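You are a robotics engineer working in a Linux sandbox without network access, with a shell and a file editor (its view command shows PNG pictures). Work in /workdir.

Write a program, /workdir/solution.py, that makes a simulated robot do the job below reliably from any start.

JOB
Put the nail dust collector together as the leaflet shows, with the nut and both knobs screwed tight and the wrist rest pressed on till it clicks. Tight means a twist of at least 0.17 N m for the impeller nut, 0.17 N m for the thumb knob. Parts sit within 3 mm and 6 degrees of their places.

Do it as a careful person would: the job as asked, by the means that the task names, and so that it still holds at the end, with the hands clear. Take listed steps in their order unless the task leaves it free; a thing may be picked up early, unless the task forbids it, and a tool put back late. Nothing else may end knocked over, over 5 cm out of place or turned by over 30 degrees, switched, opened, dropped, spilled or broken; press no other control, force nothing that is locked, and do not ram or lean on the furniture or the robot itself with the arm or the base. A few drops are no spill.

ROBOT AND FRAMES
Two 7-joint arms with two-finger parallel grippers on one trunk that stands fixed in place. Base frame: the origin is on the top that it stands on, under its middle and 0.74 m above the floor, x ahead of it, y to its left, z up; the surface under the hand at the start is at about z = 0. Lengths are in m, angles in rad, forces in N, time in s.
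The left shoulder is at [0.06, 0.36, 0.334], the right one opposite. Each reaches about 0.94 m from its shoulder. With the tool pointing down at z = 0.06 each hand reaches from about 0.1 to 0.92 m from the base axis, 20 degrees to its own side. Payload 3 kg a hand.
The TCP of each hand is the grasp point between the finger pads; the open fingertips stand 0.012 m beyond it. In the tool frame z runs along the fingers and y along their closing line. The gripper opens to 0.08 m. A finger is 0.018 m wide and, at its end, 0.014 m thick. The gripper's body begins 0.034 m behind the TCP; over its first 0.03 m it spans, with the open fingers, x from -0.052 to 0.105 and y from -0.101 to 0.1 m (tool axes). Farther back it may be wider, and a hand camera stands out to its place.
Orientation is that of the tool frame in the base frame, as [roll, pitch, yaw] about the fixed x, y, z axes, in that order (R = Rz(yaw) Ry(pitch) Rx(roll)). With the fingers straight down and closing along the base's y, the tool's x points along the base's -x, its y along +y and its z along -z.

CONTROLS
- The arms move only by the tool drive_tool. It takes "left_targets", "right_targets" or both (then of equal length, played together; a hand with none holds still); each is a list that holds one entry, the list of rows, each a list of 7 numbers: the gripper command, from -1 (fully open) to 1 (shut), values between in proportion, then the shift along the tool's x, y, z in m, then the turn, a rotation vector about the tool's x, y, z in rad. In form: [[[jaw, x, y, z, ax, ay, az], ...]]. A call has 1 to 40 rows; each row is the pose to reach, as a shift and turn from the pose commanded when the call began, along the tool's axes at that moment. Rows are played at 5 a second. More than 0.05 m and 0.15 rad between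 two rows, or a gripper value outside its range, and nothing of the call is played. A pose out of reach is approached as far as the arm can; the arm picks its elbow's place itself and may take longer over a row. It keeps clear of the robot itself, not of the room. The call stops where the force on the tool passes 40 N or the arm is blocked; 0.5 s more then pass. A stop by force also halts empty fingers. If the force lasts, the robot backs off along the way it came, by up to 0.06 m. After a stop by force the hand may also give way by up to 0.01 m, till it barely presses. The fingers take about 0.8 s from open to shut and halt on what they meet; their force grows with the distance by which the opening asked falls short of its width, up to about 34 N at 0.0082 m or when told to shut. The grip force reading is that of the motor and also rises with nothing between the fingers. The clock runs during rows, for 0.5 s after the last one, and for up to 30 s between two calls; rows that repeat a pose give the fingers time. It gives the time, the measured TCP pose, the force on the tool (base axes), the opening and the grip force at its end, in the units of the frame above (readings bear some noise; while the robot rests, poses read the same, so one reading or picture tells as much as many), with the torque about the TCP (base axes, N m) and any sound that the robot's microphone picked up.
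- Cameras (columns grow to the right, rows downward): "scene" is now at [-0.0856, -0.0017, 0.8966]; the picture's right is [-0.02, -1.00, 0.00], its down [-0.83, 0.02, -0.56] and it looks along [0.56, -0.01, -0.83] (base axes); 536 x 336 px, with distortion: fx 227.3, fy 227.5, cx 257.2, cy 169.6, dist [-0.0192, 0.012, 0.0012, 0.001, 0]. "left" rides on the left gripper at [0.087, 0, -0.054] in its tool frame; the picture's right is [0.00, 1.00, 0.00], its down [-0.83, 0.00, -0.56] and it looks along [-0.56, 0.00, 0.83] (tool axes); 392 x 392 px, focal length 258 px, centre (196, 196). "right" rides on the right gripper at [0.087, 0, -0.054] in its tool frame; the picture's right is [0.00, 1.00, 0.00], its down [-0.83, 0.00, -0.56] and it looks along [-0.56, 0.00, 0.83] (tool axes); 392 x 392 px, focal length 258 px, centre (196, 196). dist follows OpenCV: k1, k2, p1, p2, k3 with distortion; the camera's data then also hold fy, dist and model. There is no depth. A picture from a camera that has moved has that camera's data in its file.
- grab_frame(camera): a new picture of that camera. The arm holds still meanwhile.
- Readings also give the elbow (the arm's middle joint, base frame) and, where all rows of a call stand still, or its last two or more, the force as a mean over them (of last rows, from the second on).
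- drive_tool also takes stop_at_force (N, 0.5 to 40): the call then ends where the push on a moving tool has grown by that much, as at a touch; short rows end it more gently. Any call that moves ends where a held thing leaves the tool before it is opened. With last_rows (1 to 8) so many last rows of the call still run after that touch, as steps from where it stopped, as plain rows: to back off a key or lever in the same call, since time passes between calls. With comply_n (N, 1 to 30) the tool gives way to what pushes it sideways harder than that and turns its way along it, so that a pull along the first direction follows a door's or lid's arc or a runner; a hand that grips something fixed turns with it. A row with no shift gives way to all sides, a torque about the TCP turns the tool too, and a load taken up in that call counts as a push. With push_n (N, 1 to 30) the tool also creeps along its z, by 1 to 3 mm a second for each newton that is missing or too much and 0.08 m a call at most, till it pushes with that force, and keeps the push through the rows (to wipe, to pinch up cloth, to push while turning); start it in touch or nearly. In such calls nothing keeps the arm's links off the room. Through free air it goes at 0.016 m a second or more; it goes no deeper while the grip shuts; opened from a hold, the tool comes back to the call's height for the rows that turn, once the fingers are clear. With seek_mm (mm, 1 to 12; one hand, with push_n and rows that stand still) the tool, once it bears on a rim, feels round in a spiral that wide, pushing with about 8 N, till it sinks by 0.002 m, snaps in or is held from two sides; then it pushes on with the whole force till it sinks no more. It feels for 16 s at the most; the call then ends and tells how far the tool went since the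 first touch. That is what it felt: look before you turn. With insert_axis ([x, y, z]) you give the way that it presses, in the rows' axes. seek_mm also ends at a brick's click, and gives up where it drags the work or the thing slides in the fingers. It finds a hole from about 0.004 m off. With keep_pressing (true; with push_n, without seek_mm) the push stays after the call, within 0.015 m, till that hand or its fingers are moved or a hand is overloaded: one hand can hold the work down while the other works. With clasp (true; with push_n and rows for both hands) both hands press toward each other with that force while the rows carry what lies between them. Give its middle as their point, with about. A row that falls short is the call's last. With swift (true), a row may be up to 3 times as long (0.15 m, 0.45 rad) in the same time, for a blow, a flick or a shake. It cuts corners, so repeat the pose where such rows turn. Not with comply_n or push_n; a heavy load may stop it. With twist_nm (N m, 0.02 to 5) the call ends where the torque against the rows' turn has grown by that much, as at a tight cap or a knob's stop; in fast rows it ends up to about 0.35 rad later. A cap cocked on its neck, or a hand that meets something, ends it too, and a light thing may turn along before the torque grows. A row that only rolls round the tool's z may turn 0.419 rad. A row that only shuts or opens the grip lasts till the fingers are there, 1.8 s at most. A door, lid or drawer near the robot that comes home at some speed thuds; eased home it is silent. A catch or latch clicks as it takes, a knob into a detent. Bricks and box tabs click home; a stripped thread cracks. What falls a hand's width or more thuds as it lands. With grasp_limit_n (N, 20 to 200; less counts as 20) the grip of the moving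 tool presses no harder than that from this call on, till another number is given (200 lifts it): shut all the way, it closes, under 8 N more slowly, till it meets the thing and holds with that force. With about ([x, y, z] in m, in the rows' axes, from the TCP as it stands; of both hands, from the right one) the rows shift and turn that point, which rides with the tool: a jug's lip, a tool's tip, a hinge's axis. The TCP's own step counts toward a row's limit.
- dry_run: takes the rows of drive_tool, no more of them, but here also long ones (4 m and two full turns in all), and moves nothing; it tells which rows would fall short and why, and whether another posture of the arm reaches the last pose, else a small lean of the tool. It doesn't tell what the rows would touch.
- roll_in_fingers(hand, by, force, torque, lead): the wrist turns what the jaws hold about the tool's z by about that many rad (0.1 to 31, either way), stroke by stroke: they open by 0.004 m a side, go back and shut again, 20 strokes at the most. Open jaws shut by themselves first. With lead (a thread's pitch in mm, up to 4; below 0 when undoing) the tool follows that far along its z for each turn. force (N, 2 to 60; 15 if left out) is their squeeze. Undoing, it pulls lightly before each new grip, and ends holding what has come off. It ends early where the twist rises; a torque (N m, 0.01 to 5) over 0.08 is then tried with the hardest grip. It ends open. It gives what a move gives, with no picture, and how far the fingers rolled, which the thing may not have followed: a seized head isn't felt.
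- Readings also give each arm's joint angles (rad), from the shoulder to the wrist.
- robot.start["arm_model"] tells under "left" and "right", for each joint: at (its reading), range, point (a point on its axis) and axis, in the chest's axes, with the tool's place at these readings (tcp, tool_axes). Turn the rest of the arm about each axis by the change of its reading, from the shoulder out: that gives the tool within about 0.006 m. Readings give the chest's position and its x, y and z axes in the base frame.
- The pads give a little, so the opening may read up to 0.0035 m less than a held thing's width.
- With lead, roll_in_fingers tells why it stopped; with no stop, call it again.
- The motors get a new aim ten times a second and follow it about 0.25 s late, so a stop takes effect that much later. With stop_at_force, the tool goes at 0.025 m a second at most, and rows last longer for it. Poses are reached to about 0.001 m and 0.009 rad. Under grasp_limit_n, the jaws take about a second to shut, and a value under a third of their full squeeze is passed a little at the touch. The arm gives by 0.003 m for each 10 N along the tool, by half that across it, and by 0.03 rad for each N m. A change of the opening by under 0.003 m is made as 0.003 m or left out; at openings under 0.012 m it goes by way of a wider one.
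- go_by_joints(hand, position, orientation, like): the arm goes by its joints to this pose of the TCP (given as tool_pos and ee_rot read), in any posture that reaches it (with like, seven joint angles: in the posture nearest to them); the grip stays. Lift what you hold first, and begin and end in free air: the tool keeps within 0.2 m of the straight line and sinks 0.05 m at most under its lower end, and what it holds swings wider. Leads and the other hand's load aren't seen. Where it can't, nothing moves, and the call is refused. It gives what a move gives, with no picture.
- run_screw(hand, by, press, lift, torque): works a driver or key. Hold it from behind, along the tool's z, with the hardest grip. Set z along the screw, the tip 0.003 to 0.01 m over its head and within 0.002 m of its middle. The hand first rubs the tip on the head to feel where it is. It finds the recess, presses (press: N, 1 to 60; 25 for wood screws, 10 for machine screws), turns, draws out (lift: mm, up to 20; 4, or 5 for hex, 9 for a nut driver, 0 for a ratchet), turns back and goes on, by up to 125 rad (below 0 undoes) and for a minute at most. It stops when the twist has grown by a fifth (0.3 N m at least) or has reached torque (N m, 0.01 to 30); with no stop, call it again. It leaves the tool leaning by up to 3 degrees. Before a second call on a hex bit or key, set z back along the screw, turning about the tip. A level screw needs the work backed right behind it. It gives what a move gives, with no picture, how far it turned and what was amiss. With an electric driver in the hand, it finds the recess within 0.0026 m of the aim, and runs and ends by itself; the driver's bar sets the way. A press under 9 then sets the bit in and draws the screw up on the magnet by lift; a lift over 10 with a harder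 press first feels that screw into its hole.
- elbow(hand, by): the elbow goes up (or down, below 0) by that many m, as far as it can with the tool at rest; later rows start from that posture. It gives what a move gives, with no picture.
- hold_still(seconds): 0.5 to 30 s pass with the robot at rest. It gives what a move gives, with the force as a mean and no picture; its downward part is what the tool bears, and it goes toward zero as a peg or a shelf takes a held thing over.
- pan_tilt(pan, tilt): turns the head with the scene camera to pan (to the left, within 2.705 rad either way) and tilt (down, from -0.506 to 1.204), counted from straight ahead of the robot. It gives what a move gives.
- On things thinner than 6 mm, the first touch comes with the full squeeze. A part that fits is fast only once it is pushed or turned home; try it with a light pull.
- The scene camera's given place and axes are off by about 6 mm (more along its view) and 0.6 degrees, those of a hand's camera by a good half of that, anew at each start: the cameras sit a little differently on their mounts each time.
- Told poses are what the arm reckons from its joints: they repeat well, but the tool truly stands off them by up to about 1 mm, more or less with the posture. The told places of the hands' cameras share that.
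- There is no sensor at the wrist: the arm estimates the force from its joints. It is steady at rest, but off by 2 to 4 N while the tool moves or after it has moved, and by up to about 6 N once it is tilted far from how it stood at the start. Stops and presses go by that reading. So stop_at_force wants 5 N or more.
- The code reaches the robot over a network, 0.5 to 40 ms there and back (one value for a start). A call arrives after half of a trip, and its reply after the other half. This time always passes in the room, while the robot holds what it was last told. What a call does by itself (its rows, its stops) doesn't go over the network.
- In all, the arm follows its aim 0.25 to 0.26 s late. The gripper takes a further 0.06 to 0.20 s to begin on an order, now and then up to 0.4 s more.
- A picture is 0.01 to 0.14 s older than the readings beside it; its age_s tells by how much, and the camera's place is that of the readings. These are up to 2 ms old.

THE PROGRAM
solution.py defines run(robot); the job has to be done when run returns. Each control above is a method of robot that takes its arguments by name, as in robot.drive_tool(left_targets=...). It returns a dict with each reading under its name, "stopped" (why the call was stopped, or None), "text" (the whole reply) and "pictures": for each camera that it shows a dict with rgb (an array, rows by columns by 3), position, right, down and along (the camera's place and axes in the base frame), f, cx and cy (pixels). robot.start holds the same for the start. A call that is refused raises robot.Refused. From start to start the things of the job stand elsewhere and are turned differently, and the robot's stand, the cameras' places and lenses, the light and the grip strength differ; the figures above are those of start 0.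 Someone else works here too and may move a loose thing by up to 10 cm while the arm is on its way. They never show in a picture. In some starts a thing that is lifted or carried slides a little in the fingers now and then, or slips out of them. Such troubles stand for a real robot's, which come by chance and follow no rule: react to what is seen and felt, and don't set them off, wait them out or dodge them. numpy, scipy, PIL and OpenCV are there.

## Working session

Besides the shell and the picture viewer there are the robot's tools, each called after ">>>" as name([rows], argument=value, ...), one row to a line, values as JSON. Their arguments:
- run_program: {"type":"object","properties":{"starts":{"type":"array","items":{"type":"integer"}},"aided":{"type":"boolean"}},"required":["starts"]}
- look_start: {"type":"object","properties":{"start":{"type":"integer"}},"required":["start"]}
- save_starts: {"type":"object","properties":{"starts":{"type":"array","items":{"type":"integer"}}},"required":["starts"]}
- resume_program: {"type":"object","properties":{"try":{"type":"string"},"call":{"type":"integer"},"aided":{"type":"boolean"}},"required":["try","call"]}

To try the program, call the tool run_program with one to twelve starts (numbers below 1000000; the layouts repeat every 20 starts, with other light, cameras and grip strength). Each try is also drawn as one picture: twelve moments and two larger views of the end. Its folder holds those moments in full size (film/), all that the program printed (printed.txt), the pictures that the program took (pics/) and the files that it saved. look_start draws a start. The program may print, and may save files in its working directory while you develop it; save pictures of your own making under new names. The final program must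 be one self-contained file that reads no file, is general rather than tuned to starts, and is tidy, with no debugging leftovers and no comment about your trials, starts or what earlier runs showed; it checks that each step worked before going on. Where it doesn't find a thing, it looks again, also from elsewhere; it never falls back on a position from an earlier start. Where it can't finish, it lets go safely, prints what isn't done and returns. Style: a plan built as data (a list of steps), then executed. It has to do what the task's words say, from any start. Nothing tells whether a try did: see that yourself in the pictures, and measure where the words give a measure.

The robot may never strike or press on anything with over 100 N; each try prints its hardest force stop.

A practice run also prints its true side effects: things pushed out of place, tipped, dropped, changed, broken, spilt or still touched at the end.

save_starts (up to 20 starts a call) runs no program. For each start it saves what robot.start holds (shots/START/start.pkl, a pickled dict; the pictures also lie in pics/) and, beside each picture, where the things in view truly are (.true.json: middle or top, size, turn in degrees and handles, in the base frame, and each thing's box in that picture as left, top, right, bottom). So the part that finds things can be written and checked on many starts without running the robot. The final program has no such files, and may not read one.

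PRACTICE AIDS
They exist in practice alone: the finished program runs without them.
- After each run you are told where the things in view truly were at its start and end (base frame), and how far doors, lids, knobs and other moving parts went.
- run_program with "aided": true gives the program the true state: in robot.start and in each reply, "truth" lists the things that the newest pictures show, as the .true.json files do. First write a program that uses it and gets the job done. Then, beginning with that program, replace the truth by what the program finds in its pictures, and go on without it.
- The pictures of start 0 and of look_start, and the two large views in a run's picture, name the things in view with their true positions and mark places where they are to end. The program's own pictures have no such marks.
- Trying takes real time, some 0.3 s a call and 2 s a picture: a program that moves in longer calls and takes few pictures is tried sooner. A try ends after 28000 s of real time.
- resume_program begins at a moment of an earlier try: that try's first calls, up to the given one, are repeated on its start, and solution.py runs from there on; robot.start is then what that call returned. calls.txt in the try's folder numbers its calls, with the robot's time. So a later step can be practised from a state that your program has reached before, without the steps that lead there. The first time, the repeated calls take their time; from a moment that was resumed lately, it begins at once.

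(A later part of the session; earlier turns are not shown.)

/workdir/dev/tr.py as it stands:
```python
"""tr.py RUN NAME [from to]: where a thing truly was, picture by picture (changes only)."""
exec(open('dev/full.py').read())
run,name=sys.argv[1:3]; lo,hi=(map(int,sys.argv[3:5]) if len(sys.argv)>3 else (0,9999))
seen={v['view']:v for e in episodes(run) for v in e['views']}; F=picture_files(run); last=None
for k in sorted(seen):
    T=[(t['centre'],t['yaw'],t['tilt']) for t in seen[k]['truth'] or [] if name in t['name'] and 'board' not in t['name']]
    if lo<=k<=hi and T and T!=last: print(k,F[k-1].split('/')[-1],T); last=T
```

```bash
cd /workdir && grep -h -B3 "> look_at_seat None" runs/02[89]_*/log.txt runs/032_*/log.txt | grep "best" | grep -o "\] [a-z ]*(.*sc[0-9.-]* |" | sed 's/mid\[[^]]*\]//' | sort | cut -c1-100 | grep "nut\|knob"
```

```text
] knob(433.6 89.7 76.4 h89.7 t5.8)  sup0.32 sc-7.80 |
] knob(433.8 89.4 72.1 h89.8 t5.3)  sup0.35 sc1.75 |
] knob(437.2 85.2 69.2 h89.5 t3.2)  sup0.31 sc-12.31 |
] knob(438.2 84.6 70.1 h89.6 t5.6)  sup0.31 sc-13.80 |
] knob(440.0 117.0 79.7 h77.1 t15.1)  sup0.25 sc-39.64 |
] knob(440.5 116.2 80.0 h76.4 t18.3)  sup0.27 sc-32.40 |
] knob(447.9 110.4 74.6 h78.1 t5.8)  sup0.26 sc-33.45 |
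] knob(448.4 112.4 71.9 h78.0 t2.2)  sup0.24 sc-41.71 |
] knob(459.6 -74.7 70.1 h97.7 t10.7)  sup0.19 sc-59.72 |
] knob(460.9 -76.4 71.7 h97.4 t2.5)  sup0.22 sc-47.27 |
] knob(461.0 -76.3 72.2 h97.4 t3.7)  sup0.22 sc-48.46 |
] knob(463.1 -77.4 67.1 h97.7 t3.7)  sup0.30 sc-18.41 |
] knob(463.8 -77.2 70.3 h97.4 t5.3)  sup0.18 sc-65.27 |
] knob(464.0 -77.4 67.6 h97.5 t4.9)  sup0.29 sc-19.52 |
] knob(466.3 -25.6 68.1 h84.8 t9.8)  sup0.29 sc-21.21 |
] knob(466.5 -25.9 68.1 h84.8 t9.6)  sup0.28 sc-22.54 |
] knob(466.6 -26.1 68.3 h84.7 t9.5)  sup0.29 sc-21.90 |
] knob(466.7 -26.2 68.5 h84.7 t9.0)  sup0.28 sc-22.61 |
] knob(471.2 57.3 68.5 h97.6 t7.7)  sup0.31 sc-14.03 |
] knob(471.2 57.4 68.5 h97.7 t7.7)  sup0.30 sc-15.77 |
] knob(492.7 53.9 78.8 h86.9 t4.1)  sup0.24 sc-42.12 |
] knob(492.9 56.6 77.5 h87.2 t9.2)  sup0.23 sc-44.94 |
] knob(492.9 56.9 78.0 h87.0 t11.7)  sup0.26 sc-33.30 |
] knob(493.0 57.5 78.3 h87.1 t14.2)  sup0.26 sc-32.15 |
] knob(501.2 -30.6 69.4 h85.7 t2.4)  sup0.28 sc-23.30 |
] knob(501.2 -30.6 69.5 h85.7 t2.5)  sup0.29 sc-20.99 |
] knob(501.6 -5.3 71.0 h91.0 t5.2)  sup0.29 sc-18.75 |
] knob(502.9 -5.1 69.3 h91.1 t5.6)  sup0.28 sc-22.70 |
] knob(512.6 117.2 81.3 h96.9 t12.0)  sup0.31 sc-12.46 |
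] knob(513.1 115.9 81.4 h97.2 t10.7)  sup0.30 sc-15.75 |
] knob(513.3 114.2 79.1 h97.4 t10.7)  sup0.34 sc-0.05 |
] knob(513.9 114.1 79.2 h97.5 t9.1)  sup0.34 sc-2.23 |
] knob(517.1 -80.2 72.1 h82.5 t10.2)  sup0.24 sc-41.66 |
] knob(517.5 -80.1 68.7 h82.1 t9.6)  sup0.23 sc-45.43 |
] knob(519.7 117.7 79.6 h96.1 t8.7)  sup0.34 sc-1.13 |
] knob(519.7 117.8 79.7 h96.1 t9.0)  sup0.34 sc-2.02 |
] knob(522.6 17.5 83.4 h96.7 t11.0)  sup0.30 sc-18.97 |
] knob(523.2 19.1 79.1 h96.1 t8.5)  sup0.27 sc-27.58 |
] knob(528.4 11.7 64.7 h84.5 t10.6)  sup0.27 sc-27.78 |
] knob(528.8 11.7 64.4 h84.6 t11.6)  sup0.27 sc-25.60 |
] knob(532.6 12.3 63.9 h85.4 t21.1)  sup0.26 sc-31.92 |
] knob(532.7 11.7 63.8 h85.1 t21.4)  sup0.26 sc-31.44 |
] nut(407.4 -74.6 26.3 h105.6 t15.8)  sup0.48 sc34.44 |
] nut(408.2 -75.5 27.2 h104.2 t20.6)  sup0.46 sc28.98 |
] nut(432.5 -10.6 25.2 h81.1 t14.5)  sup0.50 sc36.52 |
] nut(432.9 -10.6 25.8 h77.9 t16.5)  sup0.50 sc38.08 |
] nut(432.9 -11.1 25.8 h80.5 t17.8)  sup0.50 sc37.43 |
] nut(433.0 -10.6 25.9 h78.1 t17.2)  sup0.52 sc41.49 |
] nut(433.4 -11.4 26.4 h79.1 t21.2)  sup0.48 sc32.78 |
] nut(433.5 -11.3 26.5 h79.5 t21.1)  sup0.48 sc33.73 |
] nut(436.0 9.6 64.8 h88.4 t164.0)  sup0.37 sc14.69 |
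] nut(436.2 9.7 64.5 h81.2 t162.0)  sup0.37 sc14.68 |
] nut(457.4 -77.2 25.3 h92.1 t15.9)  sup0.54 sc46.63 |
] nut(457.4 -77.3 25.3 h92.1 t16.3)  sup0.57 sc52.29 |
] nut(457.5 -77.4 25.3 h92.3 t16.8)  sup0.58 sc53.86 |
] nut(457.7 -77.4 25.4 h92.4 t17.7)  sup0.56 sc50.24 |
] nut(460.8 -106.1 26.5 h89.0 t20.1)  sup0.50 sc36.68 |
] nut(460.8 -106.2 26.6 h89.1 t20.7)  sup0.50 sc36.28 |
] nut(475.8 -157.5 26.5 h99.0 t19.2)  sup0.48 sc33.44 |
] nut(475.9 -157.5 26.6 h99.2 t19.6)  sup0.48 sc32.42 |
] nut(482.6 -16.4 24.9 h100.1 t14.7)  sup0.51 sc38.72 |
] nut(483.0 -16.2 25.4 h100.4 t17.1)  sup0.52 sc40.99 |
] nut(483.1 -17.6 25.7 h98.7 t25.6)  sup0.50 sc37.04 |
] nut(483.4 -18.0 26.6 h98.6 t25.4)  sup0.46 sc27.64 |
] nut(485.9 -21.5 46.3 h86.8 t7.1)  sup0.17 sc-58.19 |
] nut(487.6 -22.4 47.7 h87.0 t8.1)  sup0.19 sc-54.31 |
] nut(493.6 -112.2 28.1 h85.0 t25.7)  sup0.47 sc37.23 |
] nut(495.4 -109.4 24.7 h88.1 t12.7)  sup0.53 sc42.40 |
] nut(495.7 -112.0 28.1 h85.7 t25.4)  sup0.51 sc45.37 |
] nut(496.9 -109.7 26.3 h88.6 t20.8)  sup0.55 sc49.68 |
] nut(518.1 -64.7 26.2 h88.7 t18.7)  sup0.53 sc43.94 |
] nut(518.3 -65.7 26.9 h86.9 t21.5)  sup0.51 sc39.58 |
] nut(524.7 40.6 28.5 h102.1 t25.6)  sup0.47 sc38.12 |
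] nut(524.7 40.7 28.6 h102.2 t26.0)  sup0.47 sc37.70 |
```

>>> run_program(starts=[100,101,102,103,105,106,107,109,112,113,117,119], aided=true)

```text
start 100: the program ran to its end; ended at 1531 s after 806 calls; force stops 0; side effects: none; picture: runs/033_start100/film.png
truly, at the start (base frame, m): collector housing middle [0.535, -0.077, 0.038], turned 86.0 degrees; fan impeller middle [0.518, -0.349, 0.016], turned -97.0 degrees; pleated filter middle [0.454, 0.323, 0.021], turned -50.0 degrees; top grille middle [0.637, 0.274, 0.021], turned 89.0 degrees; impeller nut middle [0.62, -0.211, 0.008], turned -149.0 degrees; thumb knob middle [0.401, -0.216, 0.014], turned -3.0 degrees; thumb knob middle [0.427, -0.367, 0.02], turned -9.0 degrees; wrist rest middle [0.621, -0.418, 0.017], turned -73.0 degrees; filter board middle [0.564, 0.275, 0.003], turned 89.0 degrees; impeller board middle [0.541, -0.337, 0.003], turned 78.0 degrees; dust collector leaflet middle [0.238, -0.096, 0.133], turned 86.0 degrees
truly, at the end (base frame, m): collector housing middle [0.537, -0.078, 0.038], turned 86.0 degrees; pleated filter middle [0.516, -0.078, 0.069], turned -94.0 degrees; top grille middle [0.515, -0.077, 0.075], turned 86.0 degrees; thumb knob middle [0.51, -0.153, 0.077], turned 61.0 degrees; thumb knob middle [0.52, 0.0, 0.077], turned 105.0 degrees; wrist rest middle [0.609, -0.083, 0.071], turned 86.0 degrees; impeller board middle [0.54, -0.337, 0.003], turned 78.0 degrees; filter board middle [0.564, 0.275, 0.003], turned 89.0 degrees
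The dust collector is put together.

start 101: the program ran to its end; ended at 1357 s after 688 calls; force stops 0; side effects: none; picture: runs/033_start101/film.png
truly, at the start (base frame, m): collector housing middle [0.527, -0.086, 0.038], turned 91.0 degrees; fan impeller middle [0.474, -0.439, 0.016], turned -37.0 degrees; pleated filter middle [0.424, 0.312, 0.021], turned 52.0 degrees; top grille middle [0.63, 0.291, 0.021], turned 166.0 degrees; impeller nut middle [0.467, -0.318, 0.014], turned 93.0 degrees; thumb knob middle [0.624, -0.215, 0.014], turned 159.0 degrees; thumb knob middle [0.519, -0.291, 0.02], turned -103.0 degrees; wrist rest middle [0.654, -0.389, 0.017], turned 132.0 degrees; impeller board middle [0.542, -0.356, 0.003], turned 97.0 degrees; filter board middle [0.54, 0.24, 0.003], turned 90.0 degrees; dust collector leaflet middle [0.236, -0.042, 0.133], turned 95.0 degrees
truly, at the end (base frame, m): collector housing middle [0.526, -0.087, 0.038], turned 91.0 degrees; pleated filter middle [0.504, -0.086, 0.069], turned -89.0 degrees; top grille middle [0.504, -0.086, 0.075], turned 91.0 degrees; thumb knob middle [0.503, -0.01, 0.077], turned 110.0 degrees; thumb knob middle [0.505, -0.164, 0.077], turned -20.0 degrees; wrist rest middle [0.598, -0.086, 0.071], turned -89.0 degrees; impeller board middle [0.542, -0.356, 0.003], turned 97.0 degrees; filter board middle [0.54, 0.24, 0.003], turned 90.0 degrees
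The dust collector is put together.

start 102: the program ran to its end; ended at 1446 s after 744 calls; force stops 0; side effects: none; picture: runs/033_start102/film.png
truly, at the start (base frame, m): collector housing middle [0.555, -0.058, 0.038], turned 96.0 degrees; fan impeller middle [0.502, -0.362, 0.016], turned -180.0 degrees; pleated filter middle [0.439, 0.339, 0.021], turned -25.0 degrees; top grille middle [0.596, 0.28, 0.021], turned 87.0 degrees; impeller nut middle [0.426, -0.22, 0.014], turned -126.0 degrees; thumb knob middle [0.596, -0.395, 0.02], turned 160.0 degrees; thumb knob middle [0.421, -0.369, 0.02], turned 44.0 degrees; wrist rest middle [0.64, -0.259, 0.016], turned -71.0 degrees; impeller board middle [0.513, -0.311, 0.003], turned 83.0 degrees; filter board middle [0.523, 0.285, 0.003], turned 87.0 degrees; dust collector leaflet middle [0.252, -0.117, 0.133], turned 82.0 degrees
truly, at the end (base frame, m): collector housing middle [0.554, -0.059, 0.038], turned 96.0 degrees; pleated filter middle [0.533, -0.061, 0.069], turned -84.0 degrees; top grille middle [0.533, -0.062, 0.075], turned 96.0 degrees; thumb knob middle [0.524, 0.015, 0.077], turned -97.0 degrees; thumb knob middle [0.541, -0.138, 0.077], turned 133.0 degrees; wrist rest middle [0.626, -0.052, 0.071], turned 96.0 degrees; impeller board middle [0.513, -0.311, 0.003], turned 83.0 degrees; filter board middle [0.523, 0.285, 0.003], turned 87.0 degrees
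impeller nut tight: the nut is not where it was
The dust collector is put together.

start 103: the program ran to its end; ended at 3628 s after 2397 calls; force stops 0; side effects: none; picture: runs/033_start103/film.png
truly, at the start (base frame, m): collector housing middle [0.49, -0.156, 0.038], turned 85.0 degrees; fan impeller middle [0.513, -0.399, 0.016], turned 102.0 degrees; pleated filter middle [0.465, 0.22, 0.021], turned 10.0 degrees; top grille middle [0.616, 0.143, 0.021], turned 88.0 degrees; impeller nut middle [0.446, -0.301, 0.011], turned 74.0 degrees; thumb knob middle [0.643, -0.538, 0.014], turned -11.0 degrees; thumb knob middle [0.559, -0.269, 0.014], turned 130.0 degrees; wrist rest middle [0.63, -0.418, 0.017], turned -107.0 degrees; filter board middle [0.543, 0.146, 0.003], turned 88.0 degrees; impeller board middle [0.529, -0.411, 0.003], turned 86.0 degrees; dust collector leaflet middle [0.247, -0.147, 0.133], turned 91.0 degrees
truly, at the end (base frame, m): collector housing middle [0.49, -0.156, 0.038], turned 85.0 degrees; pleated filter middle [0.468, -0.154, 0.069], turned -95.0 degrees; top grille middle [0.468, -0.154, 0.075], turned 85.0 degrees; thumb knob middle [0.643, -0.538, 0.014], turned -11.0 degrees; thumb knob middle [0.529, -0.021, 0.014], turned -121.0 degrees; wrist rest middle [0.63, -0.418, 0.017], turned -107.0 degrees; impeller board middle [0.529, -0.411, 0.003], turned 86.0 degrees
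first knob tight: the knob is not where it was
first knob tight: the knob is not where it was
first knob tight: the knob will not stand upright
first knob tight: the knob is not where it was
first knob tight: the knob is not where it was
first knob tight: the knob will not stand upright
first knob tight: the knob is not where it was
first knob tight: the knob is not where it was
Not done: first knob tight, second knob tight, wrist rest clicked on

start 105: the program ran to its end; ended at 1666 s after 904 calls; force stops 0; side effects: none; picture: runs/033_start105/film.png
truly, at the start (base frame, m): collector housing middle [0.479, -0.078, 0.038], turned 87.0 degrees; fan impeller middle [0.446, -0.335, 0.016], turned 100.0 degrees; pleated filter middle [0.47, 0.269, 0.021], turned 90.0 degrees; top grille middle [0.643, 0.358, 0.02], turned -170.0 degrees; impeller nut middle [0.427, -0.236, 0.011], turned -51.0 degrees; thumb knob middle [0.511, -0.185, 0.014], turned -140.0 degrees; thumb knob middle [0.62, -0.205, 0.014], turned 7.0 degrees; wrist rest middle [0.571, -0.424, 0.017], turned 109.0 degrees; impeller board middle [0.524, -0.349, 0.003], turned 81.0 degrees; filter board middle [0.548, 0.27, 0.003], turned 90.0 degrees
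truly, at the end (base frame, m): collector housing middle [0.477, -0.077, 0.038], turned 87.0 degrees; pleated filter middle [0.455, -0.077, 0.069], turned 87.0 degrees; top grille middle [0.456, -0.076, 0.075], turned 87.0 degrees; thumb knob middle [0.451, -0.153, 0.077], turned 158.0 degrees; thumb knob middle [0.459, 0.001, 0.077], turned -34.0 degrees; wrist rest middle [0.549, -0.081, 0.071], turned -93.0 degrees; impeller board middle [0.524, -0.349, 0.003], turned 81.0 degrees; filter board middle [0.548, 0.27, 0.003], turned 90.0 degrees
wrist rest clicked on: there is no room to set the wrist rest on its seat
The dust collector is put together.

start 106: the program ran to its end; ended at 1425 s after 730 calls; force stops 0; side effects: none; picture: runs/033_start106/film.png
truly, at the start (base frame, m): collector housing middle [0.56, -0.159, 0.038], turned 91.0 degrees; fan impeller middle [0.448, -0.462, 0.016], turned 25.0 degrees; pleated filter middle [0.434, 0.252, 0.021], turned -68.0 degrees; top grille middle [0.654, 0.255, 0.02], turned -150.0 degrees; impeller nut middle [0.442, -0.301, 0.01], turned 51.0 degrees; thumb knob middle [0.568, -0.481, 0.02], turned 149.0 degrees; thumb knob middle [0.515, -0.308, 0.02], turned -105.0 degrees; wrist rest middle [0.662, -0.443, 0.016], turned -114.0 degrees; impeller board middle [0.547, -0.406, 0.003], turned 83.0 degrees; filter board middle [0.545, 0.187, 0.003], turned 85.0 degrees
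truly, at the end (base frame, m): collector housing middle [0.555, -0.16, 0.038], turned 91.0 degrees; pleated filter middle [0.533, -0.16, 0.069], turned -89.0 degrees; top grille middle [0.532, -0.159, 0.075], turned 91.0 degrees; thumb knob middle [0.534, -0.237, 0.077], turned -119.0 degrees; thumb knob middle [0.532, -0.083, 0.077], turned -155.0 degrees; wrist rest middle [0.627, -0.159, 0.071], turned -89.0 degrees; impeller board middle [0.547, -0.406, 0.003], turned 83.0 degrees; dust collector leaflet middle [0.253, -0.215, 0.133], turned 84.0 degrees; filter board middle [0.545, 0.187, 0.003], turned 85.0 degrees
The dust collector is put together.

start 107: the program ran to its end; ended at 1460 s after 777 calls; force stops 0; side effects: none; picture: runs/033_start107/film.png
truly, at the start (base frame, m): collector housing middle [0.518, -0.111, 0.038], turned 86.0 degrees; fan impeller middle [0.46, -0.48, 0.016], turned -90.0 degrees; pleated filter middle [0.428, 0.306, 0.021], turned 44.0 degrees; top grille middle [0.562, 0.213, 0.021], turned 74.0 degrees; impeller nut middle [0.375, -0.302, 0.012], turned 135.0 degrees; thumb knob middle [0.382, -0.37, 0.02], turned -155.0 degrees; thumb knob middle [0.609, -0.253, 0.014], turned 8.0 degrees; wrist rest middle [0.596, -0.375, 0.017], turned -14.0 degrees; filter board middle [0.492, 0.234, 0.003], turned 74.0 degrees; impeller board middle [0.486, -0.391, 0.003], turned 99.0 degrees
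truly, at the end (base frame, m): collector housing middle [0.517, -0.112, 0.038], turned 87.0 degrees; pleated filter middle [0.495, -0.111, 0.069], turned -94.0 degrees; top grille middle [0.495, -0.11, 0.075], turned -93.0 degrees; thumb knob middle [0.499, -0.034, 0.077], turned -56.0 degrees; thumb knob middle [0.491, -0.188, 0.077], turned -31.0 degrees; wrist rest middle [0.589, -0.116, 0.071], turned 87.0 degrees; impeller board middle [0.486, -0.391, 0.003], turned 99.0 degrees; filter board middle [0.492, 0.234, 0.003], turned 74.0 degrees
The dust collector is put together.

start 109: the program ran to its end; ended at 1480 s after 777 calls; force stops 0; side effects: none; picture: runs/033_start109/film.png
truly, at the start (base frame, m): collector housing middle [0.503, -0.013, 0.038], turned 98.0 degrees; fan impeller middle [0.401, -0.301, 0.016], turned 147.0 degrees; pleated filter middle [0.382, 0.39, 0.021], turned -144.0 degrees; top grille middle [0.547, 0.312, 0.021], turned 94.0 degrees; impeller nut middle [0.54, -0.339, 0.014], turned -74.0 degrees; thumb knob middle [0.477, -0.15, 0.014], turned 85.0 degrees; thumb knob middle [0.39, -0.152, 0.014], turned 177.0 degrees; wrist rest middle [0.591, -0.235, 0.017], turned 76.0 degrees; impeller board middle [0.484, -0.279, 0.003], turned 89.0 degrees; filter board middle [0.474, 0.306, 0.003], turned 94.0 degrees
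truly, at the end (base frame, m): collector housing middle [0.5, -0.014, 0.038], turned 98.0 degrees; pleated filter middle [0.479, -0.017, 0.069], turned 98.0 degrees; top grille middle [0.479, -0.016, 0.075], turned 98.0 degrees; thumb knob middle [0.489, -0.093, 0.077], turned 167.0 degrees; thumb knob middle [0.468, 0.059, 0.077], turned 172.0 degrees; wrist rest middle [0.572, -0.004, 0.071], turned 98.0 degrees; filter board middle [0.474, 0.306, 0.003], turned 94.0 degrees; impeller board middle [0.484, -0.279, 0.003], turned 89.0 degrees
The dust collector is put together.

start 112: the program ran to its end; ended at 1537 s after 808 calls; force stops 0; side effects: none; picture: runs/033_start112/film.png
truly, at the start (base frame, m): collector housing middle [0.455, 0.004, 0.038], turned 88.0 degrees; fan impeller middle [0.378, -0.171, 0.016], turned 77.0 degrees; pleated filter middle [0.425, 0.307, 0.021], turned 92.0 degrees; top grille middle [0.576, 0.312, 0.021], turned 92.0 degrees; impeller nut middle [0.458, -0.175, 0.014], turned -36.0 degrees; thumb knob middle [0.495, -0.229, 0.02], turned -97.0 degrees; thumb knob middle [0.567, -0.102, 0.012], turned -43.0 degrees; wrist rest middle [0.556, -0.298, 0.017], turned -77.0 degrees; filter board middle [0.503, 0.31, 0.003], turned 92.0 degrees; impeller board middle [0.467, -0.24, 0.003], turned 78.0 degrees
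truly, at the end (base frame, m): collector housing middle [0.454, 0.004, 0.038], turned 89.0 degrees; pleated filter middle [0.432, 0.004, 0.069], turned 89.0 degrees; top grille middle [0.433, 0.004, 0.075], turned 89.0 degrees; thumb knob middle [0.431, -0.073, 0.077], turned -18.0 degrees; thumb knob middle [0.434, 0.081, 0.077], turned 38.0 degrees; wrist rest middle [0.526, 0.002, 0.071], turned 89.0 degrees; filter board middle [0.503, 0.31, 0.003], turned 92.0 degrees; impeller board middle [0.467, -0.24, 0.003], turned 78.0 degrees
The dust collector is put together.

start 113: the program ran to its end; ended at 1502 s after 802 calls; force stops 0; side effects: none; picture: runs/033_start113/film.png
truly, at the start (base frame, m): collector housing middle [0.495, -0.155, 0.038], turned 97.0 degrees; fan impeller middle [0.429, -0.498, 0.015], turned 5.0 degrees; pleated filter middle [0.451, 0.259, 0.021], turned 75.0 degrees; top grille middle [0.604, 0.153, 0.021], turned 82.0 degrees; impeller nut middle [0.488, -0.353, 0.014], turned 105.0 degrees; thumb knob middle [0.556, -0.539, 0.014], turned 146.0 degrees; thumb knob middle [0.652, -0.302, 0.014], turned 151.0 degrees; wrist rest middle [0.606, -0.399, 0.017], turned 49.0 degrees; filter board middle [0.532, 0.163, 0.003], turned 82.0 degrees; impeller board middle [0.527, -0.402, 0.003], turned 84.0 degrees; dust collector leaflet middle [0.249, -0.167, 0.133], turned 86.0 degrees
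truly, at the end (base frame, m): collector housing middle [0.493, -0.156, 0.038], turned 98.0 degrees; pleated filter middle [0.472, -0.159, 0.069], turned -82.0 degrees; top grille middle [0.472, -0.159, 0.075], turned 98.0 degrees; thumb knob middle [0.482, -0.235, 0.077], turned -117.0 degrees; thumb knob middle [0.461, -0.083, 0.077], turned -67.0 degrees; wrist rest middle [0.565, -0.146, 0.071], turned 98.0 degrees; impeller board middle [0.527, -0.402, 0.003], turned 84.0 degrees; dust collector leaflet middle [0.249, -0.167, 0.133], turned 86.0 degrees
grille over the studs: the grille missed its seat
The dust collector is put together.

start 117: the program ran to its end; ended at 2256 s after 1314 calls; force stops 0; side effects: none; picture: runs/033_start117/film.png
truly, at the start (base frame, m): collector housing middle [0.46, 0.01, 0.038], turned 90.0 degrees; fan impeller middle [0.496, -0.383, 0.016], turned -94.0 degrees; pleated filter middle [0.434, 0.306, 0.021], turned 100.0 degrees; top grille middle [0.583, 0.332, 0.021], turned 100.0 degrees; impeller nut middle [0.597, -0.341, 0.012], turned 136.0 degrees; thumb knob middle [0.448, -0.139, 0.014], turned -164.0 degrees; thumb knob middle [0.514, -0.277, 0.02], turned 91.0 degrees; wrist rest middle [0.58, -0.16, 0.011], turned -36.0 degrees; impeller board middle [0.481, -0.295, 0.003], turned 91.0 degrees; filter board middle [0.511, 0.32, 0.003], turned 100.0 degrees
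truly, at the end (base frame, m): collector housing middle [0.459, 0.009, 0.038], turned 90.0 degrees; pleated filter middle [0.437, 0.009, 0.069], turned 90.0 degrees; top grille middle [0.437, 0.009, 0.075], turned 90.0 degrees; thumb knob middle [0.437, 0.086, 0.077], turned -57.0 degrees; thumb knob middle [0.437, -0.068, 0.077], turned 177.0 degrees; wrist rest middle [0.531, 0.008, 0.071], turned -90.0 degrees; filter board middle [0.511, 0.32, 0.003], turned 100.0 degrees; impeller board middle [0.481, -0.295, 0.003], turned 91.0 degrees
impeller on the shaft: the impeller is not where it was
first knob tight: the knob will not stand upright
The dust collector is put together.

start 119: the program ran to its end; ended at 1651 s after 886 calls; force stops 0; side effects: none; picture: runs/033_start119/film.png
truly, at the start (base frame, m): collector housing middle [0.453, -0.017, 0.038], turned 77.0 degrees; fan impeller middle [0.423, -0.347, 0.016], turned -179.0 degrees; pleated filter middle [0.429, 0.391, 0.021], turned 9.0 degrees; top grille middle [0.585, 0.31, 0.021], turned 82.0 degrees; thumb knob middle [0.432, -0.135, 0.014], turned 104.0 degrees; thumb knob middle [0.502, -0.381, 0.02], turned 169.0 degrees; wrist rest middle [0.536, -0.246, 0.017], turned -91.0 degrees; impeller board middle [0.52, -0.283, 0.003], turned 96.0 degrees; dust collector leaflet middle [0.192, 0.044, 0.133], turned 81.0 degrees; filter board middle [0.512, 0.321, 0.003], turned 82.0 degrees
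truly, at the end (base frame, m): collector housing middle [0.45, -0.014, 0.038], turned 77.0 degrees; pleated filter middle [0.429, -0.01, 0.069], turned -103.0 degrees; top grille middle [0.429, -0.009, 0.075], turned -103.0 degrees; thumb knob middle [0.446, 0.066, 0.077], turned -65.0 degrees; thumb knob middle [0.411, -0.084, 0.077], turned -70.0 degrees; wrist rest middle [0.52, -0.031, 0.071], turned -103.0 degrees; filter board middle [0.512, 0.321, 0.003], turned 82.0 degrees; impeller board middle [0.52, -0.283, 0.003], turned 96.0 degrees
first knob tight: the knob is not where it was
The dust collector is put together.
```

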